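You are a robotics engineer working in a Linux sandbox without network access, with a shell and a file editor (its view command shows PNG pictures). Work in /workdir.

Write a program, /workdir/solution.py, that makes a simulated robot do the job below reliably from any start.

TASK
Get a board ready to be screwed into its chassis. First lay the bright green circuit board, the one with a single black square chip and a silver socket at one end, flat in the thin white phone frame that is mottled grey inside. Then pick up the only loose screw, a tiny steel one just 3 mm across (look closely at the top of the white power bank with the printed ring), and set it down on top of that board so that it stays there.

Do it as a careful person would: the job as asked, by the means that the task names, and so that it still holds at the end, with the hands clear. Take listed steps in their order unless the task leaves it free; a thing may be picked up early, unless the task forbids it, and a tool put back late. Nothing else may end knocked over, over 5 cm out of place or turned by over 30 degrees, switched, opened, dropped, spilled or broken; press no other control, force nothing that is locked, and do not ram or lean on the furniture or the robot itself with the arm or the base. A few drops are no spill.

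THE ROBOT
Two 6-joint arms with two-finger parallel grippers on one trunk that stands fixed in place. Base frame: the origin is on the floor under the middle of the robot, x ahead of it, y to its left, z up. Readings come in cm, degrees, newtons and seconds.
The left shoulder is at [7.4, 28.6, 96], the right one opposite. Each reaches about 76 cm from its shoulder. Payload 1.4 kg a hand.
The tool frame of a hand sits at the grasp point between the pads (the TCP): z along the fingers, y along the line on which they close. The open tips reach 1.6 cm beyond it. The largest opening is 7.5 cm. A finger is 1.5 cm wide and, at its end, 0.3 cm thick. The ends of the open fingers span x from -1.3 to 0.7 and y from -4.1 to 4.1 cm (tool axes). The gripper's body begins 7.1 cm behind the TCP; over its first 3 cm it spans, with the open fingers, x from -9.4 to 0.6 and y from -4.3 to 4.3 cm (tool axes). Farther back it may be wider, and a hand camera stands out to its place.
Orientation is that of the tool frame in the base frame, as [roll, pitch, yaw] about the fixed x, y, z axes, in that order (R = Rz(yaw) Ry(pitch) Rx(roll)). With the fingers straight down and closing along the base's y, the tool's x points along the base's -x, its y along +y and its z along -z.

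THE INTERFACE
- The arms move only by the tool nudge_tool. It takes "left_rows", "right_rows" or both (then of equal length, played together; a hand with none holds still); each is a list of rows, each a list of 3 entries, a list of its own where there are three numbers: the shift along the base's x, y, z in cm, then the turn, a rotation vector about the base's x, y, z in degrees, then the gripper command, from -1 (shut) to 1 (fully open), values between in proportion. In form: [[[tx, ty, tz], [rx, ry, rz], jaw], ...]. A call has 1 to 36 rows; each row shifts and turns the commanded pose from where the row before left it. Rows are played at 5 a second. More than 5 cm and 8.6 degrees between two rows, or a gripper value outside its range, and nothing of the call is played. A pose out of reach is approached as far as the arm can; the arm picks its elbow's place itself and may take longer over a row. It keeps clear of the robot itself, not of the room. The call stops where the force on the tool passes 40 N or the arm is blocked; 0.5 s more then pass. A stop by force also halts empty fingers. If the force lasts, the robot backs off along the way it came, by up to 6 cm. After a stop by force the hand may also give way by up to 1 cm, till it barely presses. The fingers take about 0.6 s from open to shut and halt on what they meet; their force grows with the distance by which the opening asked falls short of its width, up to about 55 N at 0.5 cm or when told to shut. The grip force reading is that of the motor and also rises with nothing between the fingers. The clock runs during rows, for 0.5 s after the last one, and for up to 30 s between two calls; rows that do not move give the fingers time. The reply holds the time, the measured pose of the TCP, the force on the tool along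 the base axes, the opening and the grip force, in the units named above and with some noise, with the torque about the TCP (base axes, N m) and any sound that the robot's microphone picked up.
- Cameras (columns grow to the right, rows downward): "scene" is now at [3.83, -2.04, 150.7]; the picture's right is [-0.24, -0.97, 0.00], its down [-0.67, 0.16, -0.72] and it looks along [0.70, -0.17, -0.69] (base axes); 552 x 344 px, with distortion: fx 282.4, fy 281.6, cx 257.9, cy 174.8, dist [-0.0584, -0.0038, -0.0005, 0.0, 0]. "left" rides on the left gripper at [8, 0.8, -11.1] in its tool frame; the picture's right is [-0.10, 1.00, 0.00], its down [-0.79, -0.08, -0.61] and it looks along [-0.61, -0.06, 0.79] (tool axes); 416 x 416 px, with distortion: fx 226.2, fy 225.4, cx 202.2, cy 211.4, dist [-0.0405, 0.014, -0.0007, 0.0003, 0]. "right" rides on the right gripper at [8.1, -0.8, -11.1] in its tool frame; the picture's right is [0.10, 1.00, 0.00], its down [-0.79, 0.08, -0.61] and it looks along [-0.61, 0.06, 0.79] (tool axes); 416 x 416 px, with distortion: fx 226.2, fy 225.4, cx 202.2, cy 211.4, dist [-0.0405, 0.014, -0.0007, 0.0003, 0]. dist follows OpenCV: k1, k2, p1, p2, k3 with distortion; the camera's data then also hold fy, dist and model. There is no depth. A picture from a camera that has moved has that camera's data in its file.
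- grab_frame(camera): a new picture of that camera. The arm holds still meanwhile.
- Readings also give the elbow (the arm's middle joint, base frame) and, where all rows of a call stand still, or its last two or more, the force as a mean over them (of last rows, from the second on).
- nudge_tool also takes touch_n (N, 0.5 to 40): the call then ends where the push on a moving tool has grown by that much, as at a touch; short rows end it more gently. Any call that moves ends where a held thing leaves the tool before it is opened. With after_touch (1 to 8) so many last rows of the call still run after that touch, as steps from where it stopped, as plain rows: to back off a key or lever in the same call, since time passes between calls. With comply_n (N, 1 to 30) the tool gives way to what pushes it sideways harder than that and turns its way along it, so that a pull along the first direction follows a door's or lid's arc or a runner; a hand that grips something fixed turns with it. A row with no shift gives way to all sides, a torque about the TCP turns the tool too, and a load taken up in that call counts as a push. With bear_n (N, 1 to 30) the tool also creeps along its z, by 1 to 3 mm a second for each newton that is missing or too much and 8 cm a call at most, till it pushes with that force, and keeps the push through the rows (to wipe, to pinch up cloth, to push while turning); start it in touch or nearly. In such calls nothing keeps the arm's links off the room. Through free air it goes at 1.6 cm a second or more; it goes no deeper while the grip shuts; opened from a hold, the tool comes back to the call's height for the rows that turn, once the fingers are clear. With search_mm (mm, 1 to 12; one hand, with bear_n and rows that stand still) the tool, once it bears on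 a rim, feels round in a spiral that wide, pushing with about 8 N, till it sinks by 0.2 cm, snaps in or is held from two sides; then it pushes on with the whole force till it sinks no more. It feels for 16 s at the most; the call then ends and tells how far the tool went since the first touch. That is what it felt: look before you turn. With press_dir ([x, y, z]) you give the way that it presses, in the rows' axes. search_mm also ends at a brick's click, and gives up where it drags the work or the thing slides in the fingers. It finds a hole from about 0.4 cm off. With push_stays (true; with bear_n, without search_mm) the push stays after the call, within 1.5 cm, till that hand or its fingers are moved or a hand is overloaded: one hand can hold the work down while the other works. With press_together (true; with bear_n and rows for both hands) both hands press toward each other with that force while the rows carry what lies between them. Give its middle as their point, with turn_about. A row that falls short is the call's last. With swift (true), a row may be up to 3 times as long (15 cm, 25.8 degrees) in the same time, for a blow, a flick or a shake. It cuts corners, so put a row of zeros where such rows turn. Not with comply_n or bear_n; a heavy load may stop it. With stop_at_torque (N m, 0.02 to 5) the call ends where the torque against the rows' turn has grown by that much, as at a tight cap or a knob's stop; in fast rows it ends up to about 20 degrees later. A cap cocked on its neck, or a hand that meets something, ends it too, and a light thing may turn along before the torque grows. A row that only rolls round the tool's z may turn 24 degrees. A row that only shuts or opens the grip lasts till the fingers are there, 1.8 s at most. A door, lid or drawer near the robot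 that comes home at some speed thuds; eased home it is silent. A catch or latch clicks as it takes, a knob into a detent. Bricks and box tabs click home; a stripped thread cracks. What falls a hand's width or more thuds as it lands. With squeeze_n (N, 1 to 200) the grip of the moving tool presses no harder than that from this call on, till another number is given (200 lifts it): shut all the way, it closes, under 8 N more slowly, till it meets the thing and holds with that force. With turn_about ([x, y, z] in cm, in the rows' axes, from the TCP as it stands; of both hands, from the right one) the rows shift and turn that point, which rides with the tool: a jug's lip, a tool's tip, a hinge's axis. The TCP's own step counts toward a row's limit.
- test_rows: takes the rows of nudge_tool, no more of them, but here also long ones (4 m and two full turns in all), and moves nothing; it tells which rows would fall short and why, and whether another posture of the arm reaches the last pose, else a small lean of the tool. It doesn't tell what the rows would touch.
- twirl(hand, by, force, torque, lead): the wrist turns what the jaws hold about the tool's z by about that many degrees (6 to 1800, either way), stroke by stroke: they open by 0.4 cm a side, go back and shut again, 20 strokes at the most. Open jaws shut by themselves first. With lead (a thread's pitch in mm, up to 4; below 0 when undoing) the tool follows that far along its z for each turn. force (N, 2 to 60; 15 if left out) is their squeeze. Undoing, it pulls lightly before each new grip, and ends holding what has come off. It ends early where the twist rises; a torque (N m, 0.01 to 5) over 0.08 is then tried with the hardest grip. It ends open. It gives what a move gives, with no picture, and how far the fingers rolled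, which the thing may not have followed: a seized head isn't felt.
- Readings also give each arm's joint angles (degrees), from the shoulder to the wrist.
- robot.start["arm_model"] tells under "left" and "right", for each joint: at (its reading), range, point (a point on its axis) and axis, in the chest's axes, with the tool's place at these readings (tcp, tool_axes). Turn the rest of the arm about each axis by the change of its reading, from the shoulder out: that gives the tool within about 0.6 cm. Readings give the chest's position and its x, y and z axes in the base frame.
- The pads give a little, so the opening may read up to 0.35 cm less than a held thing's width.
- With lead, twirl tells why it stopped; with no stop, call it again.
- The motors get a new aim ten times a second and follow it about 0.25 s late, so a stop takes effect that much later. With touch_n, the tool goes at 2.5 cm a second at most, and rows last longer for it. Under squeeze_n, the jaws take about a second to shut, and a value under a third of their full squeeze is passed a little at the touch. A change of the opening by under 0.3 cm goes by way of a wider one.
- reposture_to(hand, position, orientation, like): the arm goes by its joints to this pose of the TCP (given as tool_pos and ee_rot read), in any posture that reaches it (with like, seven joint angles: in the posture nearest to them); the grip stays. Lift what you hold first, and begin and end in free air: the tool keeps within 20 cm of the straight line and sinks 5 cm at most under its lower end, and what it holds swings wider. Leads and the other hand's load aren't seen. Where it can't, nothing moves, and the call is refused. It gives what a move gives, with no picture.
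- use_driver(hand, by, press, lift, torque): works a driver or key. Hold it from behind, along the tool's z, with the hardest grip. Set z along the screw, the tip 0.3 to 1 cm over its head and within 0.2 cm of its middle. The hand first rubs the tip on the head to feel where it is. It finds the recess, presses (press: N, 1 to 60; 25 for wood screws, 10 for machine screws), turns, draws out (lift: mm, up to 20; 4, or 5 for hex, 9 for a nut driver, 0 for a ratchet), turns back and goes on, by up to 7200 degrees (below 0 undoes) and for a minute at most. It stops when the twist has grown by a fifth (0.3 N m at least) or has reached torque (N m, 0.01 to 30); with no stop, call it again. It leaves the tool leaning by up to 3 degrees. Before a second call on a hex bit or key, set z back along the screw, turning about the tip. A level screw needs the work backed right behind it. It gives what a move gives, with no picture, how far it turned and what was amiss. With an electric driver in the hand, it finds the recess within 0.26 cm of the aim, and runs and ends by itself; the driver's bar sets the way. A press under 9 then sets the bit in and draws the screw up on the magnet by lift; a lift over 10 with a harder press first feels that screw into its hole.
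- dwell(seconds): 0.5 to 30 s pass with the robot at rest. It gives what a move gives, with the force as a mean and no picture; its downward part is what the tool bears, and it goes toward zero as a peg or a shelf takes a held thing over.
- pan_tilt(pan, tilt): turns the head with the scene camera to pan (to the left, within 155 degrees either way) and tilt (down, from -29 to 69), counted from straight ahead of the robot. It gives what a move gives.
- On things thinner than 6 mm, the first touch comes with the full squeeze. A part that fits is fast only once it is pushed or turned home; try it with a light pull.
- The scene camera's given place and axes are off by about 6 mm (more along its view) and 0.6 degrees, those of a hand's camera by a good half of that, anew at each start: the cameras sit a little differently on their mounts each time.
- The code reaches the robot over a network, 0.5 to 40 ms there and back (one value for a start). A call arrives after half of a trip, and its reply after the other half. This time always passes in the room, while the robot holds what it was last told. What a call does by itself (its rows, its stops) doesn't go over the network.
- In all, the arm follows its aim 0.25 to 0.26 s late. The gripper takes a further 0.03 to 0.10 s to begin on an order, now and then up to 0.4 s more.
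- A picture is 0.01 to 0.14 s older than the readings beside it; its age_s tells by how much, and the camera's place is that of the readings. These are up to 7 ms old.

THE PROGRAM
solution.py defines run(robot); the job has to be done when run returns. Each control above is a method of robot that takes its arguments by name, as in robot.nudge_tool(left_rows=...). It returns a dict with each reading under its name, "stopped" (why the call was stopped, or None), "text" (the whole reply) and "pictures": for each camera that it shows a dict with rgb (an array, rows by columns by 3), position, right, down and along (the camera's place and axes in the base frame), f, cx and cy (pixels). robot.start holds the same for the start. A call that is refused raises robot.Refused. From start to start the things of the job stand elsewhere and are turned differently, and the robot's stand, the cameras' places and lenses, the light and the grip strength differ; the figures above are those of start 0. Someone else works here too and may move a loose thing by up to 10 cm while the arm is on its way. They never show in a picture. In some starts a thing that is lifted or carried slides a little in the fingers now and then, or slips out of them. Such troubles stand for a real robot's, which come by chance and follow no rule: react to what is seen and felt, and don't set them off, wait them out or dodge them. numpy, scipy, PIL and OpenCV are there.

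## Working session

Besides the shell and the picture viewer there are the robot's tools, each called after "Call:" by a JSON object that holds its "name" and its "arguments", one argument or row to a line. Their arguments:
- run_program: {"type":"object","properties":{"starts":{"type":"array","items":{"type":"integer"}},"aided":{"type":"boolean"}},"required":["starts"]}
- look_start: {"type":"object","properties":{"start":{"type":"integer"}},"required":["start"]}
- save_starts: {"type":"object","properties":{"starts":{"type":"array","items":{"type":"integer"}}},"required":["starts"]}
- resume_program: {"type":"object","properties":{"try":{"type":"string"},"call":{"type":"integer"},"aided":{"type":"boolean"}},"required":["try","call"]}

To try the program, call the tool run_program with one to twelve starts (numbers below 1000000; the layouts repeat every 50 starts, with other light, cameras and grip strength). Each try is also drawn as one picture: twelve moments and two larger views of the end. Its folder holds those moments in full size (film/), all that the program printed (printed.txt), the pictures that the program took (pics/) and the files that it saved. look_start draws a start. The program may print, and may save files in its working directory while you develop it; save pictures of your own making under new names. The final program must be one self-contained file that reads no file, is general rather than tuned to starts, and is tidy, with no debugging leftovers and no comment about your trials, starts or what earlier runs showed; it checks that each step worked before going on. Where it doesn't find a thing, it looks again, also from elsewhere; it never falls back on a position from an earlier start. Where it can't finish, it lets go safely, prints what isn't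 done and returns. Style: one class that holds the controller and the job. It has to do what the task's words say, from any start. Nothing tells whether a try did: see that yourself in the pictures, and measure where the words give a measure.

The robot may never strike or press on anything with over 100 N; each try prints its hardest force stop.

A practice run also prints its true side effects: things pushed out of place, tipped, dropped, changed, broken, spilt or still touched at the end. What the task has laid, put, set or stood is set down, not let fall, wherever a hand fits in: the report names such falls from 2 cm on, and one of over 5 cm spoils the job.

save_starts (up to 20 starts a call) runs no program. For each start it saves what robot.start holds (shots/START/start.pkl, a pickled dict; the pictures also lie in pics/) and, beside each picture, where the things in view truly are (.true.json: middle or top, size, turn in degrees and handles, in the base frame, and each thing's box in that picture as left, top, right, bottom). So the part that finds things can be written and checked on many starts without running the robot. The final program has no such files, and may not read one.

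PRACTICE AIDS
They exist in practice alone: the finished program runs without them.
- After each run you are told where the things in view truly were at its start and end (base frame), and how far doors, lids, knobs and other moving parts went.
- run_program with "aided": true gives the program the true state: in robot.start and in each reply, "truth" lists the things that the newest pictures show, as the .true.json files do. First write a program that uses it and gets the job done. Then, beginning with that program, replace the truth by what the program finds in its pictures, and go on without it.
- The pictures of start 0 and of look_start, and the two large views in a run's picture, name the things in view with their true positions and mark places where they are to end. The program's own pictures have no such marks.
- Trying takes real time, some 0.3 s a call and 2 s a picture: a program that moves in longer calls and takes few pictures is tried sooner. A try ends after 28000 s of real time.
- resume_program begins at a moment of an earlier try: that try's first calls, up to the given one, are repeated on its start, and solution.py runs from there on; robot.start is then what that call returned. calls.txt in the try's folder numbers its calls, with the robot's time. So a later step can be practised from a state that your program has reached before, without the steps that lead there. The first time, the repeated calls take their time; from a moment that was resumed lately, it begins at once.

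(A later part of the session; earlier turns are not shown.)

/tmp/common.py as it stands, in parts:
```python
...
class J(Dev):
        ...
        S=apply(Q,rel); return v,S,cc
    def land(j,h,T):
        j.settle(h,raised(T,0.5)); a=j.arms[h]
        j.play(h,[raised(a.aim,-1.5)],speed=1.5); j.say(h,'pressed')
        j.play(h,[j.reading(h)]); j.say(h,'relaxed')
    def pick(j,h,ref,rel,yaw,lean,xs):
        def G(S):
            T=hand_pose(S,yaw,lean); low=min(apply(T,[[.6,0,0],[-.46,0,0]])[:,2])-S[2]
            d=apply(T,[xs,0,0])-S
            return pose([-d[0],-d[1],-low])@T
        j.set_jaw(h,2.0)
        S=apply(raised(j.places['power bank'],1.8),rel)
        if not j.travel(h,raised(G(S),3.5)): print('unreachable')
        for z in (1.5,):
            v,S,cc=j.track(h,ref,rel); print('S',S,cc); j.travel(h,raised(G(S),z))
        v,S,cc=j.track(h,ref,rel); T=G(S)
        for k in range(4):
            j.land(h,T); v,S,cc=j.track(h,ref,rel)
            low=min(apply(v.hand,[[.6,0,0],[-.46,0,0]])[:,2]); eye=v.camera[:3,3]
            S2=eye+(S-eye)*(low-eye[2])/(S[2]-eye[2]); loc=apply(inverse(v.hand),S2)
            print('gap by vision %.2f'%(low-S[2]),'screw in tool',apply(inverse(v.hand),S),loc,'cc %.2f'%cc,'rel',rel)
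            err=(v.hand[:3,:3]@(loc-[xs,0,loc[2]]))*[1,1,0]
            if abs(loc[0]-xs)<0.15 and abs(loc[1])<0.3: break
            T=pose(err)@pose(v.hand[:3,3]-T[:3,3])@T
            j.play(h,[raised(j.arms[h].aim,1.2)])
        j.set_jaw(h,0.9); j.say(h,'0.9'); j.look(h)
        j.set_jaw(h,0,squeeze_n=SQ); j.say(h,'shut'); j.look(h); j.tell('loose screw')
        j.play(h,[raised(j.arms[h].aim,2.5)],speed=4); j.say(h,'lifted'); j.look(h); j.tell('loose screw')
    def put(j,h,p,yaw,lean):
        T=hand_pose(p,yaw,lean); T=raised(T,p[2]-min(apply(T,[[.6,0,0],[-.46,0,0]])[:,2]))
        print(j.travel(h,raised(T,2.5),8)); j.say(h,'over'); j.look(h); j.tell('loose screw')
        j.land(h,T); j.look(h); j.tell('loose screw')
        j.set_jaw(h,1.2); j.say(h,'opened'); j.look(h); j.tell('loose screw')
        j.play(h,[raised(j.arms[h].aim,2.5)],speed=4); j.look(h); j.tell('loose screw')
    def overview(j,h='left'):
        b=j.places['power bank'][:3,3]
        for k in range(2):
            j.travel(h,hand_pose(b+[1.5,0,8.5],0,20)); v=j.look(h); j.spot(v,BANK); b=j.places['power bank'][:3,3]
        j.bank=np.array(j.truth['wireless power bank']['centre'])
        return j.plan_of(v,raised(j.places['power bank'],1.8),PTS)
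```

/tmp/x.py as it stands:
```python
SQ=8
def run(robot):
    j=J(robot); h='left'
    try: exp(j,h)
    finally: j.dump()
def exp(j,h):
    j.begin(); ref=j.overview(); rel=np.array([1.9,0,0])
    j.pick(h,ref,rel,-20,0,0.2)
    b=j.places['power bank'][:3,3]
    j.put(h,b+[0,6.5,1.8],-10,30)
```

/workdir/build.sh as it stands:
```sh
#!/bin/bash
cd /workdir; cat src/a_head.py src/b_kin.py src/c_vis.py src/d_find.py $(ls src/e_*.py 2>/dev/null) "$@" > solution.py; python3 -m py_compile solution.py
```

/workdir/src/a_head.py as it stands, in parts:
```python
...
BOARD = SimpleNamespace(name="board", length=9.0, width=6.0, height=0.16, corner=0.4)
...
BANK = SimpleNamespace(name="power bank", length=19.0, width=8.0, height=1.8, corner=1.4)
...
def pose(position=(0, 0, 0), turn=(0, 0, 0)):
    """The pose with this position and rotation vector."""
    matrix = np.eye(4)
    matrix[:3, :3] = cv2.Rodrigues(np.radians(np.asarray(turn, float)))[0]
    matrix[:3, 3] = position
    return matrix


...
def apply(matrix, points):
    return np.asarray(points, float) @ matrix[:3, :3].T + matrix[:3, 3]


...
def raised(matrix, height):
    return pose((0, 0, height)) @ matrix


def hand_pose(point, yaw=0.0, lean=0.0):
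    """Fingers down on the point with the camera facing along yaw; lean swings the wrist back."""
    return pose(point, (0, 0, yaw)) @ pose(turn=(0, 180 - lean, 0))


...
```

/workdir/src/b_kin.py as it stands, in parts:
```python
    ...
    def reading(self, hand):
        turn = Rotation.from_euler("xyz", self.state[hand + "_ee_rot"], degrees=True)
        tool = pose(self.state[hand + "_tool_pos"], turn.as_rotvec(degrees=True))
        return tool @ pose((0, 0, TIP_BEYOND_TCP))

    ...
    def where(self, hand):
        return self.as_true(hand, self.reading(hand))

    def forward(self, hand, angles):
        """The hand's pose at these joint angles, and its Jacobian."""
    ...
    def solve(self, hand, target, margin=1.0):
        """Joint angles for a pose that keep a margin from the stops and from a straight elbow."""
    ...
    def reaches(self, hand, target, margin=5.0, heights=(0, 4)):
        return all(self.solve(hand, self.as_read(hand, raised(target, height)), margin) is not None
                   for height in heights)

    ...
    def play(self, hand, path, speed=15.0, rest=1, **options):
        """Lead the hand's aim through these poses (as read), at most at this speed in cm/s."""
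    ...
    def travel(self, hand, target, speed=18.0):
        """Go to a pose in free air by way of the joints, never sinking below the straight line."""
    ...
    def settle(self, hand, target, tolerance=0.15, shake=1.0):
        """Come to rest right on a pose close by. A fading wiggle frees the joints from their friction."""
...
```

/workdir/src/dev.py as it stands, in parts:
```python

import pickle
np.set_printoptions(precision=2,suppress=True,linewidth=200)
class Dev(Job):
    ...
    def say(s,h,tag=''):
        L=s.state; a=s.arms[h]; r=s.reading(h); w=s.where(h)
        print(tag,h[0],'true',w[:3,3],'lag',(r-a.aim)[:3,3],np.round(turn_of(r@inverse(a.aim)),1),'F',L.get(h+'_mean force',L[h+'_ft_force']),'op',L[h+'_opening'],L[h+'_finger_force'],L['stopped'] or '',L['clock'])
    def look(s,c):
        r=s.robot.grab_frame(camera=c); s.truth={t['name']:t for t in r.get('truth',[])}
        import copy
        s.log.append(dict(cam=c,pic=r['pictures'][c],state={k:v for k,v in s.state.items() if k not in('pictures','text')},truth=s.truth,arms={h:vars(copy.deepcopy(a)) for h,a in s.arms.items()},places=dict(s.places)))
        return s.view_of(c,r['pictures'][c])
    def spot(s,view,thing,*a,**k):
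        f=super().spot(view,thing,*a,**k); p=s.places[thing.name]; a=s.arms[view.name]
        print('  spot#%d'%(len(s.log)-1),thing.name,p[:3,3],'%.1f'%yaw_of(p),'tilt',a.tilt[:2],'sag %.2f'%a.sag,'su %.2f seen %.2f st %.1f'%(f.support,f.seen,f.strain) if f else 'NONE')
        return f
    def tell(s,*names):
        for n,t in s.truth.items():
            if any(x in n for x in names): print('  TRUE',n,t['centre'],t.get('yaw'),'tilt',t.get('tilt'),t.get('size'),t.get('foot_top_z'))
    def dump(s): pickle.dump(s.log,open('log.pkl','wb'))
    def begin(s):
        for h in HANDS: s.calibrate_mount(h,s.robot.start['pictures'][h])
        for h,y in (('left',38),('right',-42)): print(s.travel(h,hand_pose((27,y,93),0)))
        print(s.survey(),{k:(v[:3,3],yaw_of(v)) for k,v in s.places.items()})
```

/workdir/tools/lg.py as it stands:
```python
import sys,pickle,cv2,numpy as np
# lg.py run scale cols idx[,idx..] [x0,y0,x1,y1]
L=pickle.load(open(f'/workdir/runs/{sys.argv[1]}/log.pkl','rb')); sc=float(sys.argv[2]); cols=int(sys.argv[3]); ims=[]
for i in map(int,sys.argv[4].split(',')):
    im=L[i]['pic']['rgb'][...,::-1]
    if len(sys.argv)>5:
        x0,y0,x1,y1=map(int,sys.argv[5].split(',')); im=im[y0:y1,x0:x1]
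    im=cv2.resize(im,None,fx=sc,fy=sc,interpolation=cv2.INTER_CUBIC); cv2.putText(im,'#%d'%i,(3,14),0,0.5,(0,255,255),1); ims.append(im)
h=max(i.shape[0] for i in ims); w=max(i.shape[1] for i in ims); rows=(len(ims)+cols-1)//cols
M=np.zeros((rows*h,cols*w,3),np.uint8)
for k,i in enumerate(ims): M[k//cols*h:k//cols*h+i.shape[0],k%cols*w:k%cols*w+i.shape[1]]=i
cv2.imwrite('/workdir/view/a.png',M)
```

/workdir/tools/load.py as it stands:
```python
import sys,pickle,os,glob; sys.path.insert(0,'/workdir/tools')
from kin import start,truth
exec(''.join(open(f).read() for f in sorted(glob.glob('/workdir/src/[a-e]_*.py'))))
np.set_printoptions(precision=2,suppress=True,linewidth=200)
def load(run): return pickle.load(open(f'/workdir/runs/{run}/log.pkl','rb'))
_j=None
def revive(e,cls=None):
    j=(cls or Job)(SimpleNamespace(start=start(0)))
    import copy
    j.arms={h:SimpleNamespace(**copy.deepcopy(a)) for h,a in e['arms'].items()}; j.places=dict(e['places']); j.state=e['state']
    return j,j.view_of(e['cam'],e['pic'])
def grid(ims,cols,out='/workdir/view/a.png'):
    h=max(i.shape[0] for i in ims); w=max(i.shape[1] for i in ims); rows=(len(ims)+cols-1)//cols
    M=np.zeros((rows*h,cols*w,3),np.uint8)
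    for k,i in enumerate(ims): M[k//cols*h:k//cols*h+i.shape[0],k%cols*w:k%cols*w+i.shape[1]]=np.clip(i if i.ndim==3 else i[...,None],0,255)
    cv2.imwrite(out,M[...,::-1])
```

Call:
{"name": "run_program", "arguments": {
  "starts": [9],
  "aided": true
}}

```text
start 9: the program ran to its end; ended at 70 s after 52 calls; force stops 0; side effects: none; picture: runs/010_start9/film.png
truly, at the start (base frame, cm): charging board middle [41.1, -3.6, 76.3], turned -122.0 degrees; white phone frame middle [65.4, 0.0, 76.3], turned -23.0 degrees; wireless power bank middle [47.9, 20.0, 76.9], turned 0.0 degrees; red opened phone middle [68.5, 12.0, 76.4], turned -90.0 degrees
truly, at the end (base frame, cm): charging board middle [41.1, -3.6, 76.3], turned -122.0 degrees; white phone frame middle [65.4, 0.0, 76.3], turned -23.0 degrees; wireless power bank middle [47.9, 20.0, 76.9], turned 0.0 degrees; power bank button middle [50.4, 11.9, 77.9], slid to -0.0 (shut 0.0, open 0.2); red opened phone middle [68.5, 12.0, 76.4], turned -90.0 degrees; gold back cover middle [83.0, 20.5, 76.3], turned -4.0 degrees; yellow tester screwdriver middle [80.8, 52.1, 76.9], turned 40.0 degrees; hot plate power button middle [84.3, 9.8, 79.1], slid to -0.0 (shut 0.0, open 0.2); dark grey phone middle [87.0, 38.4, 76.9], turned 13.0 degrees; beige rag middle [89.9, 32.3, 77.0], its own corners [[81.3, 35.9, 76.3], [84.9, 24.7, 76.2], [97.4, 29.5, 76.6], [95.2, 39.7, 76.8]], 73% lying open; green precision screwdriver middle [87.5, 47.1, 77.0], turned -6.0 degrees
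truly, parts that move: hot plate dial turns from -50 (shut) to 50 (open) degrees: -50 at the start, -50 to -50 on the way, -50 at the end; power bank button slides from 0 (shut) to 2 (open) mm: -0 at the start, -0 to -0 on the way, -0 at the end; hot plate power button slides from 0 (shut) to 2 (open) mm: -0 at the start, -0 to -0 on the way, -0 at the end
 0.16] sag 0.13 su 1.00 seen 0.84 st 0.1
pressed l true [48.54 21.65 77.9 ] lag [ 0.36 -0.06  1.09] [-0.  -0.6 -0.1] F [0.7, -0.2, 3.2] op 2.02 0.1  22.7
relaxed l true [48.52 21.69 77.95] lag [-0.02  0.04  0.05] [-0.  0.  0.] F [-1.0, -0.2, 0.1] op 2.02 0.0  23.6
  spot#5 power bank [47.98 19.85 76.  ] 91.5 tilt [0.42 0.36] sag 0.14 su 1.00 seen 0.81 st 0.1
gap by vision 0.13 screw in tool [ 0.55 -0.18  0.13] [ 0.62 -0.17 -0.  ] cc 0.97 rel [1.9 0.  0. ]
pressed l true [48.43 21.59 77.93] lag [ 0.33 -0.05  0.97] [-0.2 -0.7 -0. ] F [-1.4, 1.0, 3.6] op 2.02 0.8  29.6
relaxed l true [48.43 21.6  77.98] lag [0.   0.01 0.05] [ 0.  0. -0.] F [-1.1, 0.6, 0.3] op 2.02 0.0  30.6
  spot#6 power bank [47.96 19.83 76.  ] 91.4 tilt [0.41 0.33] sag 0.14 su 1.00 seen 0.81 st 0.0
gap by vision 0.13 screw in tool [ 0.47 -0.12  0.13] [ 0.54 -0.11  0.  ] cc 0.97 rel [1.9 0.  0. ]
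pressed l true [48.58 21.54 77.94] lag [ 0.35 -0.02  0.85] [-0.1 -0.9 -0.1] F [0.5, 0.2, 3.6] op 2.03 0.5  39.4
relaxed l true [48.58 21.58 77.99] lag [0.   0.04 0.05] [0. 0. 0.] F [-0.7, 0.4, -0.2] op 2.02 0.0  40.3
  spot#7 power bank [47.96 19.81 76.  ] 91.4 tilt [0.55 0.41] sag 0.13 su 1.00 seen 0.81 st 0.1
gap by vision 0.14 screw in tool [ 0.62 -0.16  0.13] [ 0.7  -0.15 -0.  ] cc 0.97 rel [ 1.9 -0.   0. ]
pressed l true [48.51 21.53 77.94] lag [0.33 0.   0.9 ] [-0.1 -0.7 -0.1] F [1.5, -1.1, 3.6] op 2.02 0.3  49.0
relaxed l true [48.45 21.55 77.98] lag [-0.06  0.02  0.04] [0.1 0.2 0.1] F [-2.9, 0.7, -0.8] op 2.02 0.0  49.9
  spot#8 power bank [47.97 19.87 76.  ] 91.5 tilt [0.48 0.34] sag 0.13 su 1.00 seen 0.80 st 0.0
gap by vision 0.14 screw in tool [ 0.53 -0.01  0.14] [ 0.61 -0.01 -0.  ] cc 0.97 rel [ 1.9 -0.   0. ]
0.9 l true [48.18 21.62 78.43] lag [-0.33  0.09 -0.71] [0.2 1.  0.1] F [0.46, 0.02, -1.55] op 0.85 0.0  52.8
shut l true [48.19 21.61 78.44] lag [-0.32  0.08 -0.7 ] [ 0.2  1.  -0. ] F [-0.65, 0.06, -1.72] op 0.08 0.1  54.1
lifted l true [48.11 21.59 80.76] lag [-0.39  0.06 -0.88] [ 0.3  1.2 -0. ] F [-0.6, 0.1, -2.4] op 0.08 0.1  55.7
True
over l true [47.97 26.4  80.24] lag [ 0.    0.03 -0.36] [ 0.4  0.8 -0.2] F [3.8, 0.1, -1.1] op 0.08 0.1  58.6
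pressed l true [48.51 26.33 78.24] lag [ 0.43 -0.04  1.  ] [ 0.2 -0.7 -0.2] F [-2.4, 0.6, 4.8] op 0.08 0.1  65.8
relaxed l true [48.54 26.3  78.29] lag [ 0.03 -0.03  0.05] [-0.  -0.1  0. ] F [-1.1, 0.6, 0.2] op 0.08 0.0  66.8
opened l true [48.56 26.3  78.3 ] lag [ 0.05 -0.03  0.06] [-0.  -0.1  0. ] F [0.0, 0.17, -0.05] op 1.19 0.1  68.1
```

```bash
cd /workdir; python3 - <<'E'
s=open('/tmp/common.py').read()
a=s.index("    def land("); b=s.index("    def pick(")
s=s[:a]+'''    def swung(j,h,P,height):
        q=j.solve(h,P); tip,jac=j.forward(h,q); q[1]+=np.degrees(height/jac[2,1]); return j.forward(h,q)[0]
    def land(j,h,T):
        j.settle(h,j.swung(h,T,0.5)); a=j.arms[h]
        j.play(h,[j.swung(h,a.aim,-1.6)],speed=2); j.say(h,'pressed')
        j.play(h,[j.reading(h)]); j.say(h,'relaxed')
'''+s[b:]
s=s.replace("if abs(loc[0]-xs)<0.15 and abs(loc[1])<0.3: break","if k==3 or abs(loc[0]-xs)<0.15 and abs(loc[1])<0.3: break")
s=s.replace("T=pose(err)@pose(v.hand[:3,3]-T[:3,3])@T","T=pose(err)@T")
s=s.replace("j.play(h,[raised(j.arms[h].aim,1.2)])","j.play(h,[j.swung(h,j.arms[h].aim,1.2)])")
s=s.replace("j.play(h,[raised(j.arms[h].aim,2.5)],speed=4)","j.play(h,[j.swung(h,j.arms[h].aim,3)],speed=4)")
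open('/tmp/common.py','w').write(s)
s=open('src/dev.py').read()
s=s.replace("import pickle\n","import pickle,builtins\n_out=open('out.txt','w')\ndef print(*a): builtins.print(*a,file=_out,flush=True)\n",1)
open('src/dev.py','w').write(s)
E
./build.sh src/dev.py /tmp/common.py /tmp/x.py
```

```text
(no output)
```

Call:
{"name": "run_program", "arguments": {
  "starts": [9],
  "aided": true
}}

```text
start 9: the program ran to its end; ended at 40 s after 33 calls; force stops 0; side effects: none; picture: runs/011_start9/film.png
truly, at the start (base frame, cm): charging board middle [41.1, -3.6, 76.3], turned -122.0 degrees; white phone frame middle [65.4, 0.0, 76.3], turned -23.0 degrees; wireless power bank middle [47.9, 20.0, 76.9], turned 0.0 degrees; red opened phone middle [68.5, 12.0, 76.4], turned -90.0 degrees
truly, at the end (base frame, cm): charging board middle [41.1, -3.6, 76.3], turned -122.0 degrees; white phone frame middle [65.4, 0.0, 76.3], turned -23.0 degrees; wireless power bank middle [47.9, 20.0, 76.9], turned 0.0 degrees; power bank button middle [50.4, 11.9, 77.9], slid to -0.0 (shut 0.0, open 0.2); red opened phone middle [68.5, 12.0, 76.4], turned -90.0 degrees; gold back cover middle [83.0, 20.5, 76.3], turned -4.0 degrees; yellow tester screwdriver middle [80.8, 52.1, 76.9], turned 40.0 degrees; hot plate power button middle [84.3, 9.8, 79.1], slid to -0.0 (shut 0.0, open 0.2); dark grey phone middle [87.0, 38.4, 76.9], turned 13.0 degrees; beige rag middle [89.9, 32.3, 77.0], its own corners [[81.3, 35.9, 76.3], [84.9, 24.7, 76.2], [97.4, 29.5, 76.6], [95.2, 39.7, 76.8]], 73% lying open; green precision screwdriver middle [87.5, 47.1, 77.0], turned -6.0 degrees
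truly, parts that move: hot plate dial turns from -50 (shut) to 50 (open) degrees: -50 at the start, -50 to -50 on the way, -50 at the end; power bank button slides from 0 (shut) to 2 (open) mm: -0 at the start, -0 to -0 on the way, -0 at the end; hot plate power button slides from 0 (shut) to 2 (open) mm: -0 at the start, -0 to -0 on the way, -0 at the end
```

```bash
cd /workdir; grep -v spot runs/011_start9/out.txt | tail -n +4 | cut -c1-170
```

```text
S [47.91 21.82 77.76] 0.9699626382997584
pressed l true [48.16 21.7  77.86] lag [ 0.51 -0.14  1.14] [-0.3 -1.5 -0.2] F [-5.2, 1.5, 2.2] op 2.02 0.0  22.6
relaxed l true [48.19 21.72 77.94] lag [0.03 0.02 0.08] [-0.1  0.  -0. ] F [0.1, -0.4, 0.1] op 2.02 0.0  23.5
gap by vision 0.14 screw in tool [ 0.23 -0.07  0.14] [ 0.31 -0.06  0.  ] cc 0.98 rel [ 1.9 -0.   0. ]
0.9 l true [48.19 21.71 77.95] lag [0.03 0.01 0.08] [-0.  0.  0.] F [4.12, -0.83, 0.34] op 0.84 0.1  25.5
shut l true [48.2  21.73 77.94] lag [0.03 0.03 0.07] [ 0.1 -0.   0. ] F [4.34, -0.74, 0.29] op 0.27 8.9  26.7
lifted l true [49.08 21.53 80.24] lag [-0.29  0.09 -0.67] [ 0.3  1.2 -0.1] F [-1.4, 0.3, -0.5] op 0.27 9.0  28.4
True
over l true [47.88 26.44 80.23] lag [-0.09  0.07 -0.37] [ 0.4  1.1 -0.2] F [3.6, -0.6, -0.1] op 0.27 8.7  31.2
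pressed l true [48.24 26.38 78.21] lag [ 0.78 -0.02  1.2 ] [-0.2 -2.1 -0. ] F [-5.0, -0.5, 4.4] op 0.27 8.1  35.9
relaxed l true [48.3  26.34 78.31] lag [ 0.06 -0.04  0.1 ] [-0.  -0.1 -0.1] F [0.1, -0.4, -1.4] op 0.27 8.7  36.8
opened l true [48.3  26.35 78.31] lag [ 0.06 -0.03  0.1 ] [-0.  -0.1  0. ] F [1.75, -0.16, -0.39] op 1.16 0.2  38.1
```

```bash
cd /workdir; python3 tools/lg.py 011_start9 3.2 4 5,6,7,8,9,10,11,12 140,120,270,240; python3 - <<'E'
exec(open('/workdir/tools/load.py').read())
L=load('011_start9')
for i,e in enumerate(L): print(i,[ (t['centre'],t.get('tilt')) for n,t in e['truth'].items() if 'loose screw' in n])
E
```

```text
0 []
1 []
2 []
3 []
4 []
5 [([47.9, 21.9, 77.9], 0)]
6 []
7 []
8 []
9 []
10 []
11 []
12 []
```

View /workdir/view/a.png

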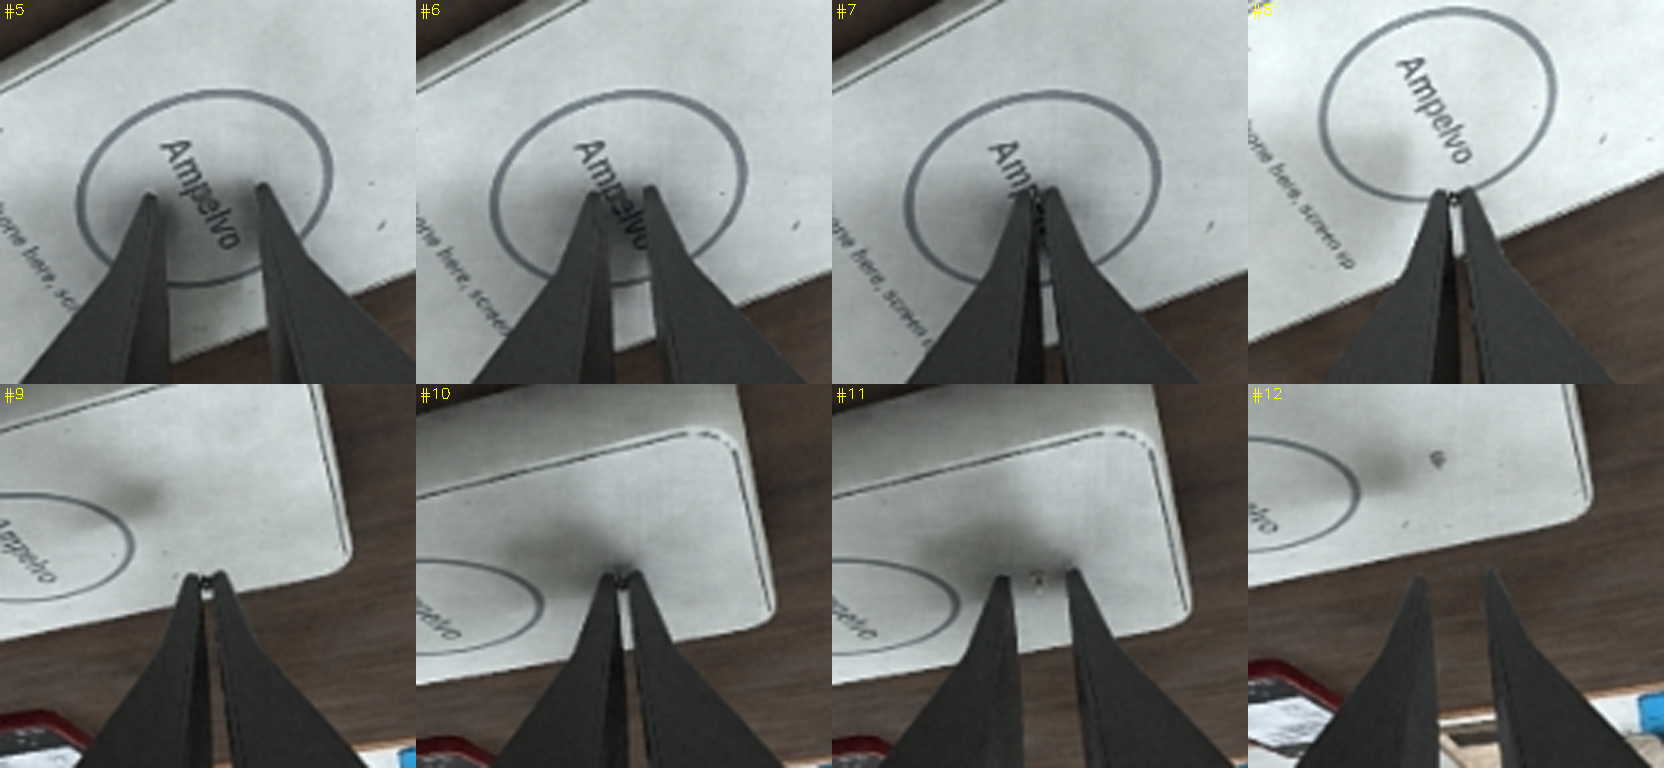

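```bash
cd /workdir; cat > /tmp/x.py <<'E'
SQ=8
def run(robot):
    j=J(robot); h='left'
    try: exp(j,h)
    finally: j.dump()
def exp(j,h):
    j.begin(); ref=j.overview(); rel=np.array([1.9,0,0])
    j.travel(h,hand_pose((27,38,93),0)); h='right'
    S=apply(raised(j.places['power bank'],1.8),rel); o=S-j.arms[h].points[0]; yaw=np.degrees(np.arctan2(o[1],o[0]))
    u=o*[1,1,0]/np.linalg.norm(o[:2])
    print(j.travel(h,hand_pose(S-9*u+[0,0,7],yaw,22))); j.spot(j.look(h),BANK)
    S=apply(raised(j.places['power bank'],1.8),rel)
    lean=[l for l in range(0,50,2) if j.reaches(h,hand_pose(S,yaw,l),3,(0,3.5))][0]; print('lean',lean)
    j.pick(h,ref,rel,yaw,lean,0.55)
    b=j.places['power bank'][:3,3]
    p=np.array([b[0]-7.5,b[1]-8,76]); j.put(h,p,yaw,15)
    for d,l in ((6,15),(3,10),(1,10),(0.3,10)):
        j.travel(h,hand_pose(p+[0,0,d],yaw,l)); j.look(h); j.tell('loose screw')
E
./build.sh src/dev.py /tmp/common.py /tmp/x.py
```

```text
(no output)
```

Call:
{"name": "run_program", "arguments": {
  "starts": [0,2],
  "aided": true
}}

```text
start 0: the program ran to its end; ended at 69 s after 51 calls; force stops 0; side effects: loose screw was dragged, not carried; picture: runs/012_start0/film.png
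truly, at the start (base frame, cm): charging board middle [44.2, -21.7, 76.3], turned -178.0 degrees; white phone frame middle [68.2, -15.0, 76.3], turned 47.0 degrees; wireless power bank middle [52.9, 10.0, 76.9], turned 0.0 degrees; power bank button middle [55.4, 1.9, 77.9], slid to -0.0 (shut 0.0, open 0.2)
truly, at the end (base frame, cm): white phone frame middle [68.2, -15.0, 76.3], turned 47.0 degrees; power bank button middle [55.7, 2.0, 77.9], slid to -0.0 (shut 0.0, open 0.2); wireless power bank middle [53.1, 10.1, 76.9], turned 1.0 degrees; red opened phone middle [73.5, 2.0, 76.4], turned -90.0 degrees; gold back cover middle [88.0, 10.5, 76.3], turned -4.0 degrees; hot plate power button middle [89.3, -0.2, 79.1], slid to -0.0 (shut 0.0, open 0.2)
truly, parts that move: power bank button slides from 0 (shut) to 2 (open) mm: -0 at the start, -0 to -0 on the way, -0 at the end; hot plate dial turns from -50 (shut) to 50 (open) degrees: -50 at the start, -50 to -50 on the way, -50 at the end; hot plate power button slides from 0 (shut) to 2 (open) mm: -0 at the start, -0 to -0 on the way, -0 at the end

start 2: the program crashed; ended at 67 s after 41 calls; force stops 0; side effects: none; picture: runs/012_start2/film.png
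truly, at the start (base frame, cm): charging board middle [43.8, -22.4, 76.3], turned 109.0 degrees; white phone frame middle [56.0, -8.0, 76.3], turned 145.0 degrees; power bank button middle [55.4, 6.9, 77.9], slid to -0.0 (shut 0.0, open 0.2); wireless power bank middle [52.9, 15.0, 76.9], turned 0.0 degrees
truly, at the end (base frame, cm): white phone frame middle [56.0, -8.0, 76.3], turned 145.0 degrees; power bank button middle [55.6, 7.4, 77.9], slid to -0.0 (shut 0.0, open 0.2); wireless power bank middle [53.2, 15.5, 76.9], turned -1.0 degrees; red opened phone middle [73.5, 7.0, 76.4], turned -90.0 degrees; gold back cover middle [88.0, 15.5, 76.3], turned -4.0 degrees; hot plate power button middle [89.3, 4.8, 79.1], slid to -0.0 (shut 0.0, open 0.2)
truly, parts that move: power bank button slides from 0 (shut) to 2 (open) mm: -0 at the start, -0 to -0 on the way, -0 at the end; hot plate dial turns from -50 (shut) to 50 (open) degrees: -50 at the start, -50 to -50 on the way, -50 at the end; hot plate power button slides from 0 (shut) to 2 (open) mm: -0 at the start, -0 to -0 on the way, -0 at the end
Traceback (most recent call last):
  File "solution.py", line 560, in run
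    try: exp(j,h)
         ~~~^^^^^
  File "solution.py", line 572, in exp
    p=np.array([b[0]-7.5,b[1]-8,76]); j.put(h,p,yaw,15)
                                      ~~~~~^^^^^^^^^^^^
  File "solution.py", line 548, in put
    j.land(h,T); j.look(h); j.tell('loose screw')
    ~~~~~~^^^^^
  File "solution.py", line 519, in land
    j.settle(h,j.swung(h,T,0.5)); a=j.arms[h]
               ~~~~~~~^^^^^^^^^
  File "solution.py", line 517, in swung
    q=j.solve(h,P); tip,jac=j.forward(h,q); q[1]+=np.degrees(height/jac[2,1]); return j.forward(h,q)[0]
                            ~~~~~~~~~^^^^^
  File "solution.py", line 118, in forward
    for axis, point, change in zip(arm.axes, arm.points, angles - arm.at):
                                                         ~~~~~~~^~~~~~~~
TypeError: unsupported operand type(s) for -: 'NoneType' and 'float'
```

```bash
cd /workdir; for s in 0 2; do cat runs/012_start$s/out.txt | tail -n +4 | cut -c1-150; echo; done
```

```text
  spot#1 power bank [53.13  9.24 76.  ] 88.7 tilt [0.82 1.99] sag -0.43 su 1.00 seen 1.00 st 0.4
  spot#2 power bank [53.14  9.23 76.  ] 88.8 tilt [0.84 2.22] sag -0.50 su 1.00 seen 1.00 st 0.2
True
  spot#3 power bank [53.06 10.98 76.  ] 90.7 tilt [-2.42  0.5 ] sag -0.66 su 1.00 seen 0.81 st 0.5
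lean 34
  spot#4 power bank [53.36 11.5  76.  ] 90.8 tilt [-2.96  1.54] sag -1.61 su 1.00 seen 0.83 st 2.2
S [54.6   6.04 77.82] 0.754392879281317
  spot#5 power bank [53.08 10.92 76.  ] 90.5 tilt [-2.14  1.46] sag -0.94 su 1.00 seen 0.91 st 1.6
pressed r true [54.5   5.6  78.41] lag [0.23 0.23 0.85] [ 0.6 -0.7  0.1] F [-0.5, 0.8, 1.1] op 1.98 0.0  38.1
relaxed r true [54.51  5.62 78.47] lag [0.01 0.02 0.06] [ 0. -0. -0.] F [-1.0, -1.3, 0.0] op 1.98 0.1  39.0
  spot#6 power bank [53.18 11.13 76.  ] 91.3 tilt [-2.02  1.38] sag -0.86 su 1.00 seen 0.88 st 0.2
gap by vision 0.29 screw in tool [0.69 0.02 0.3 ] [ 1.   -0.01 -0.27] cc 0.85 rel [-5.6 -1.1  0. ]
pressed r true [54.28  5.39 78.4 ] lag [0.26 0.22 0.95] [ 0.9 -0.8  0.1] F [-0.5, 0.5, 0.9] op 1.98 0.1  47.7
relaxed r true [54.23  5.51 78.48] lag [-0.05  0.11  0.08] [-0.1 -0.1  0.1] F [-1.2, -0.6, -2.0] op 1.98 0.0  48.6
  spot#7 power bank [53.17 11.2  76.  ] 91.4 tilt [-2.02  1.39] sag -0.92 su 1.00 seen 0.86 st 0.1
gap by vision 0.19 screw in tool [0.35 0.   0.41] [ 0.57 -0.02  0.02] cc 0.86 rel [-5.6 -1.1  0. ]
0.9 r true [54.26  5.46 78.4 ] lag [-0.02  0.07  0.06] [-0.1 -0.1  0. ] F [0.61, 0.15, -0.1] op 0.96 0.1  50.3
shut r true [54.27  5.41 78.4 ] lag [-0.01  0.02  0.06] [-0.1 -0.1  0. ] F [-0.39, -0.04, 0.09] op 0.0 40.6  51.6
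lifted r true [54.73  5.63 80.19] lag [-0.19 -0.22 -1.17] [-0.6  1.   0. ] F [-3.9, -3.4, -0.4] op 0.0 40.7  53.2
True
over r true [45.74  3.11 78.71] lag [ 0.07 -0.09  0.06] [0.3 0.2 0.1] F [-3.7, -2.9, -0.9] op 0.0 40.1  55.9
pressed r true [45.68  3.13 75.82] lag [0.34 0.21 0.76] [ 0.7 -0.5 -0. ] F [-0.6, -1.1, 2.0] op 0.0 39.8  60.6
relaxed r true [45.71  3.19 75.92] lag [0.03 0.05 0.1 ] [ 0.1 -0.2 -0. ] F [0.0, 0.1, 0.2] op 0.0 40.0  61.5
opened r true [45.73  3.18 75.93] lag [0.05 0.04 0.11] [ 0.1 -0.2 -0. ] F [0.68, 0.47, 0.35] op 1.21 0.1  62.8

  spot#1 power bank [53.07 15.39 76.  ] 87.8 tilt [ 0.57 -4.23] sag 0.59 su 0.99 seen 0.89 st 0.8
  spot#2 power bank [53.03 15.35 76.  ] 87.8 tilt [ 0.85 -4.28] sag 0.44 su 1.00 seen 1.00 st 0.4
False
  spot#3 power bank [53.03 15.35 76.  ] 87.8 tilt [0. 0.] sag 0.00 NONE
lean 44
  spot#4 power bank [52.44 17.7  76.  ] 88.1 tilt [-4.84  3.04] sag -2.43 su 0.99 seen 0.79 st 2.0
S [52.51 19.68 77.78] 0.9038784270433138
  spot#5 power bank [51.93 17.74 76.  ] 88.1 tilt [-4.99  3.1 ] sag -2.61 su 1.00 seen 0.64 st 0.4
pressed r true [52.33 20.01 78.28] lag [0.33 0.38 1.18] [ 1.2 -1.3  0.1] F [4.7, 6.2, 1.3] op 2.03 0.0  38.8
relaxed r true [52.31 19.98 78.42] lag [-0.02 -0.03  0.14] [-0.1  0.1  0.1] F [-3.0, -4.2, 0.2] op 2.03 0.0  39.7
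  spot#6 power bank [52.18 17.9  76.  ] 87.6 tilt [-5.11  3.12] sag -2.66 su 1.00 seen 0.61 st 0.1
gap by vision 0.19 screw in tool [ 0.65 -0.12  0.22] [ 1.   -0.15 -0.39] cc 0.93 rel [1.9 0.  0. ]
pressed r true [52.14 19.41 78.17] lag [0.18 0.11 0.85] [ 0.7 -0.5  0. ] F [-4.9, -4.1, 1.1] op 2.03 0.0  51.2
relaxed r true [52.23 19.47 78.4 ] lag [0.08 0.06 0.22] [ 0.1 -0.1  0. ] F [1.4, 2.6, -0.7] op 2.03 0.1  52.1
  spot#7 power bank [52.23 17.96 76.  ] 87.6 tilt [-5.17  3.32] sag -2.64 su 1.00 seen 0.61 st 0.1
gap by vision 0.21 screw in tool [0.36 0.1  0.53] [ 0.75  0.05 -0.15] cc 0.91 rel [1.9 0.  0. ]
pressed r true [52.18 19.58 78.25] lag [0.33 0.35 1.13] [ 1.3 -1.1 -0.1] F [0.4, 0.6, 1.2] op 2.03 0.0  58.1
relaxed r true [52.18 19.56 78.3 ] lag [ 0.   -0.02  0.05] [-0.  0. -0.] F [-0.5, 0.1, 0.3] op 2.03 0.0  59.0
  spot#8 power bank [52.22 17.99 76.  ] 87.5 tilt [-5.16  3.07] sag -2.71 su 1.00 seen 0.64 st 0.2
gap by vision 0.08 screw in tool [0.25 0.1  0.46] [0.42 0.08 0.18] cc 0.91 rel [1.9 0.  0. ]
0.9 r true [52.19 19.56 78.24] lag [ 0.01 -0.02  0.05] [-0.  0. -0.] F [0.52, 0.16, -0.14] op 0.88 0.1  61.1
shut r true [52.17 19.56 78.25] lag [-0.01 -0.02  0.06] [-0.  0. -0.] F [-3.91, -3.87, 0.0] op 0.0 44.1  62.2
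lifted r true [52.45 19.74 79.6 ] lag [-0.15 -0.3  -1.61] [-1.  1. -0.] F [2.1, 2.8, -2.9] op 0.0 44.6  63.8
True
over r true [44.72 10.23 78.23] lag [-0.01  0.23 -0.43] [-0.1 -0.  -0.2] F [1.0, 1.9, -0.5] op 0.0 44.7  66.5
```

```bash
cd /workdir; python3 tools/lg.py 012_start0 3.2 4 7,8,9,10 140,120,270,240; cp view/a.png view/b.png; python3 tools/lg.py 012_start2 3.2 4 8,9,10,11 140,120,270,240; cp view/a.png view/c.png;  python3 tools/lg.py 012_start2 1 4 4,5,8,11 0,0,416,300; python3 -c "
import cv2,numpy as np
cv2.imwrite('/workdir/view/a.png',np.vstack([cv2.imread('/workdir/view/%s.png'%c)[:,:1664] for c in 'bca']))"
```

```text
(no output)
```

View /workdir/view/a.png

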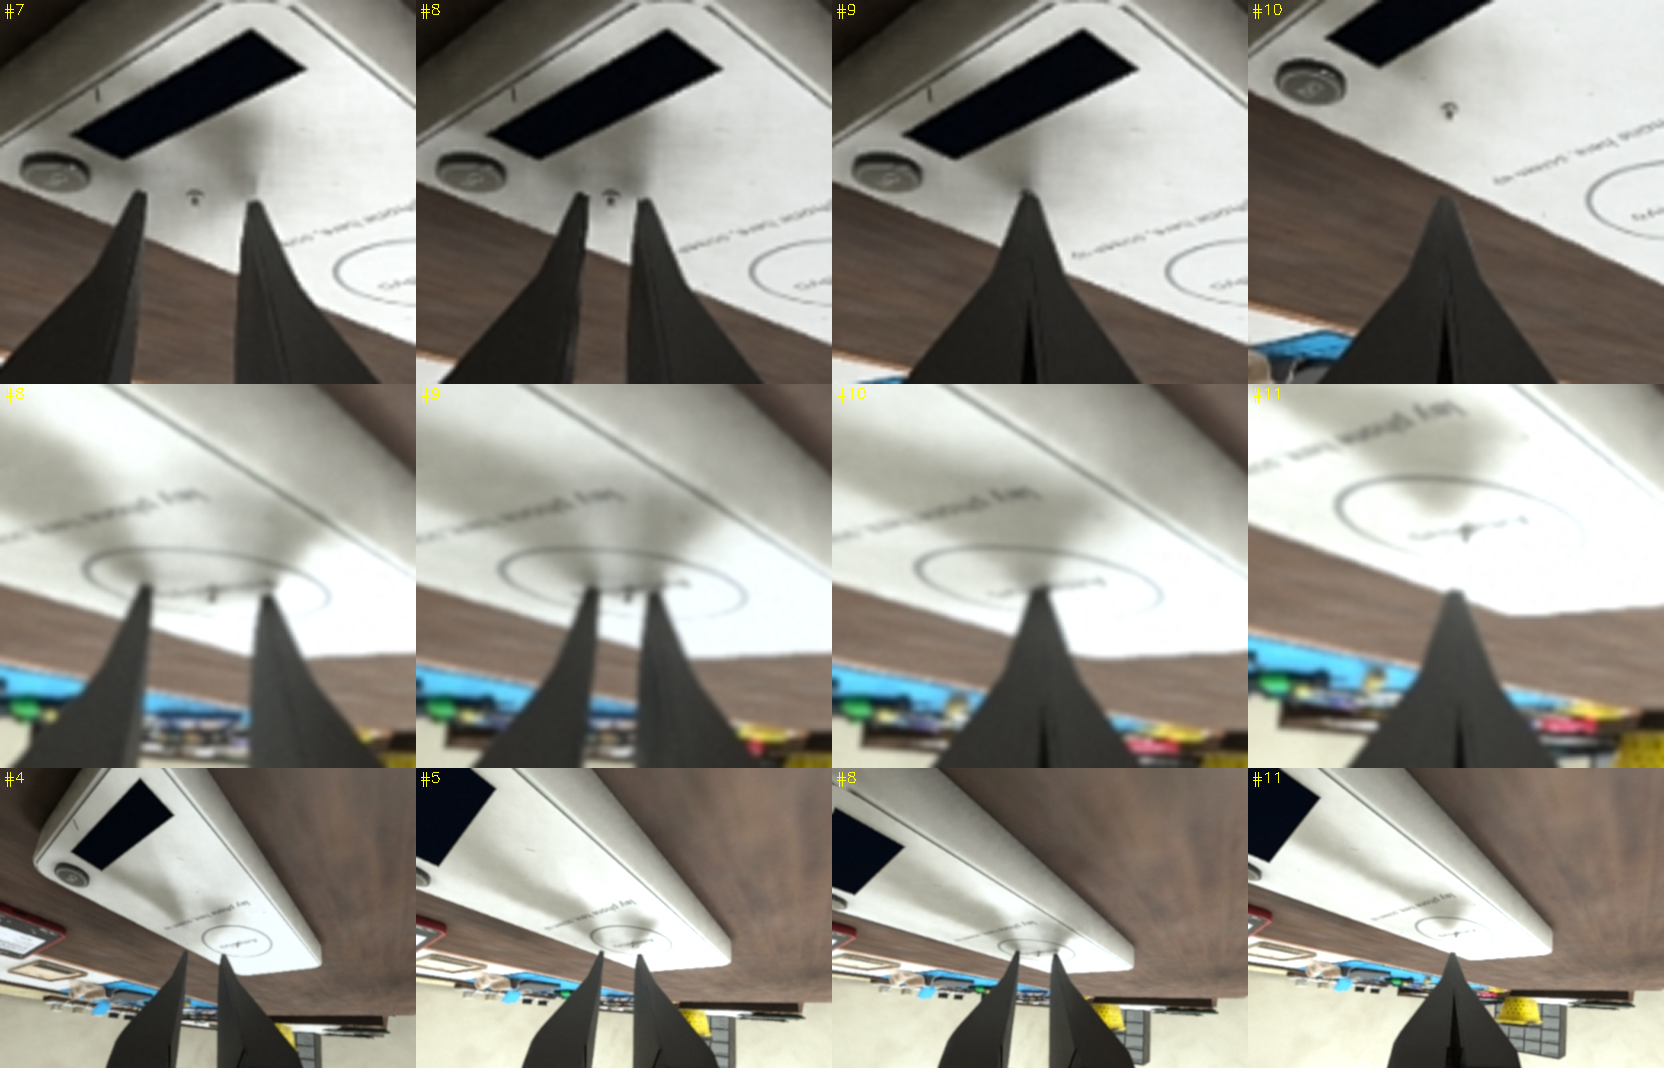

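```bash
cd /workdir; cat > /tmp/x.py <<'E'
SQ=8
def run(robot):
    j=J(robot); h='right'
    try: exp(j,h)
    finally: j.dump()
def exp(j,h):
    j.begin(); b=j.places['board'][:3,3]
    for l,z in ((10,8),(10,3),(25,3)):
        j.travel(h,hand_pose(b+[3,0,z],0,l)); j.spot(j.look(h),BOARD)
    for l,z0 in ((46,3),(56,6)):
        T=hand_pose((62,-30,76+z0),10,l); print(j.travel(h,raised(T,2))); j.play(h,[T])
        for k in range(9):
            j.play(h,[raised(j.arms[h].aim,-0.6)],speed=3,rest=3); j.say(h,'l%d'%l); 
            w=j.where(h); print('      lean %.1f'%np.degrees(np.arccos(-w[2,2])))
            if (j.reading(h)-j.arms[h].aim)[2,3]>2 or j.state['stopped']: break
        j.look(h); j.play(h,[raised(j.arms[h].aim,6)])
E
./build.sh src/dev.py /tmp/common.py /tmp/x.py
```

```text
(no output)
```

Call:
{"name": "run_program", "arguments": {
  "starts": [1]
}}

```text
start 1: the program ran to its end; ended at 47 s after 35 calls; force stops 0; side effects: none; picture: runs/013_start1/film.png
truly, at the start (base frame, cm): charging board middle [37.3, -7.1, 76.3], turned -167.0 degrees; white phone frame middle [53.7, -0.2, 76.3], turned -36.0 degrees; power bank button middle [45.4, 11.9, 77.9], slid to -0.0 (shut 0.0, open 0.2); wireless power bank middle [42.9, 20.0, 76.9], turned 0.0 degrees; red opened phone middle [63.5, 12.0, 76.4], turned -90.0 degrees; gold back cover middle [78.0, 20.5, 76.3], turned -4.0 degrees
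truly, at the end (base frame, cm): charging board middle [40.0, -15.7, 76.3], turned -167.0 degrees; white phone frame middle [53.7, -0.2, 76.3], turned -36.0 degrees; soldering iron power button middle [72.5, -41.5, 79.6], slid to -0.0 (shut 0.0, open 0.2); charger power button middle [77.7, -23.2, 78.5], slid to -0.0 (shut 0.0, open 0.2); cordless soldering iron middle [79.2, -41.5, 78.6], turned 0.0 degrees; soldering iron rest middle [77.4, -41.5, 77.4], turned 0.0 degrees; battery charger middle [82.5, -20.0, 77.4], turned -90.0 degrees; charger lid middle [83.7, -19.9, 79.3], turned to -0.0 degrees (shut 0.0, open 105.0); wireless power bank middle [42.9, 20.0, 76.9], turned 0.0 degrees; hot plate dial middle [78.5, -2.8, 78.8], turned to -50.0 degrees (shut -50.0, open 50.0); battery charger cord middle [95.2, -26.4, 78.3]; power bank button middle [45.4, 11.9, 77.9], slid to -0.0 (shut 0.0, open 0.2); battery charger plug middle [99.0, -28.0, 87.0], turned -90.0 degrees; screen hot plate cord middle [95.5, -8.8, 78.3]; screen hot plate middle [85.0, 3.0, 79.6], turned -90.0 degrees; screen hot plate plug middle [99.0, -11.0, 87.0], turned -90.0 degrees
truly, parts that move: power bank button slides from 0 (shut) to 2 (open) mm: -0 at the start, -0 to -0 on the way, -0 at the end; hot plate dial turns from -50 (shut) to 50 (open) degrees: -50 at the start, -50 to -50 on the way, -50 at the end; charger power button slides from 0 (shut) to 2 (open) mm: -0 at the start, -0 to -0 on the way, -0 at the end; hot plate power button slides from 0 (shut) to 2 (open) mm: -0 at the start, -0 to -0 on the way, -0 at the end; charger lid turns from 0 (shut) to 105 (open) degrees: -0 at the start, -0 to -0 on the way, -0 at the end; soldering iron power button slides from 0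 (shut) to 2 (open) mm: -0 at the start, -0 to -0 on the way, -0 at the end
```

```bash
cd /workdir; cat runs/013_start1/out.txt | tail -n +4 | cut -c1-130 | paste -s -d' \n' | cut -c1-200; python3 tools/lg.py 013_start1 2 2 2,3 0,0,416,260
```

```text
  spot#1 board [37.24 -6.54 76.  ] 10.7 tilt [-1.04 -0.1 ] sag -0.21 su 0.96 seen 0.96 st 0.2   spot#2 board [ 38.98 -12.84  76.  ] 11.5 tilt [-1.78  0.23] sag -0.18 su 0.94 seen 0.86 st 0.5
  spot#3 board [ 39.81 -15.3   76.  ] 11.9 tilt [-2.11  0.4 ] sag -0.21 su 0.91 seen 0.77 st 0.2 True
l46 r true [ 62.16 -30.09  78.93] lag [ 0.16 -0.09  0.74] [ 0.2 -0.6 -0.3] F [-0.66, -0.64, 2.15] op 7.5 0.1  21.4       lean 45.9
l46 r true [ 62.23 -30.09  78.37] lag [ 0.23 -0.09  0.78] [ 0.2 -0.5 -0.3] F [-0.44, -0.55, 2.1] op 7.5 0.1  22.7       lean 45.8
l46 r true [ 62.25 -30.09  77.81] lag [ 0.25 -0.09  0.82] [ 0.3 -0.7 -0.3] F [0.04, -0.82, 2.27] op 7.5 0.1  24.0       lean 46.0
l46 r true [ 62.26 -30.08  77.2 ] lag [ 0.26 -0.08  0.81] [ 0.2 -0.6 -0.3] F [0.09, -0.4, 2.23] op 7.5 0.0  25.3       lean 45.9
l46 r true [ 62.23 -30.07  76.59] lag [ 0.23 -0.07  0.8 ] [ 0.3 -0.7 -0.2] F [-0.28, -0.81, 2.82] op 7.5 0.1  26.6       lean 46.0
l46 r true [ 62.23 -30.07  76.54] lag [ 0.23 -0.07  1.35] [ 0.3 -0.7 -0.2] F [-3.25, -0.95, 5.81] op 7.5 0.1  28.0       lean 46.0
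l46 r true [ 62.26 -30.07  76.49] lag [ 0.26 -0.07  1.9 ] [ 0.3 -0.7 -0.3] F [-8.75, -1.05, 9.13] op 7.5 0.1  29.3       lean 46.0
l46 r true [ 62.27 -30.08  76.45] lag [ 0.27 -0.08  2.45] [ 0.6 -0.7  0. ] F [-8.59, -1.84, 11.42] op 7.5 0.0  30.6       lean 46.1
True l56 r true [ 62.13 -30.08  81.84] lag [ 0.13 -0.08  0.65] [ 0.3 -0.  -0.1] F [-0.16, -0.49, 2.17] op 7.5 0.0  35.3
      lean 55.4 l56 r true [ 62.26 -30.06  81.37] lag [ 0.26 -0.06  0.77] [ 0.3 -0.3 -0.1] F [-0.05, -0.39, 2.31] op 7.5 0.0  36.6
      lean 55.7 l56 r true [ 62.19 -30.08  80.79] lag [ 0.19 -0.08  0.79] [ 0.3 -0.3  0. ] F [0.14, -0.62, 2.67] op 7.5 0.1  37.9
      lean 55.7 l56 r true [ 62.22 -30.07  80.12] lag [ 0.22 -0.07  0.72] [ 0.3 -0.3 -0.1] F [0.08, -0.33, 2.57] op 7.5 0.0  39.2
      lean 55.7 l56 r true [ 62.24 -30.05  79.57] lag [ 0.24 -0.05  0.77] [ 0.3 -0.3  0. ] F [-0.86, -0.45, 2.83] op 7.5 0.0  40.6
      lean 55.7 l56 r true [ 62.2  -30.04  78.82] lag [ 0.2  -0.04  0.63] [ 0.4 -0.1 -0. ] F [-0.13, -0.45, 2.06] op 7.5 0.0  41.9
      lean 55.5 l56 r true [ 62.29 -30.04  78.37] lag [ 0.29 -0.04  0.77] [ 0.3 -0.3  0. ] F [-0.64, -0.28, 2.26] op 7.5 0.1  43.2
      lean 55.7 l56 r true [ 62.22 -30.03  77.7 ] lag [ 0.22 -0.03  0.71] [ 0.3 -0.2  0. ] F [-0.43, -0.23, 2.74] op 7.5 0.0  44.5
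      lean 55.6 l56 r true [ 62.19 -30.03  77.01] lag [ 0.19 -0.03  0.62] [ 0.3 -0.2  0. ] F [-0.91, -0.21, 2.55] op 7.5 0.1  45.8
      lean 55.6
```

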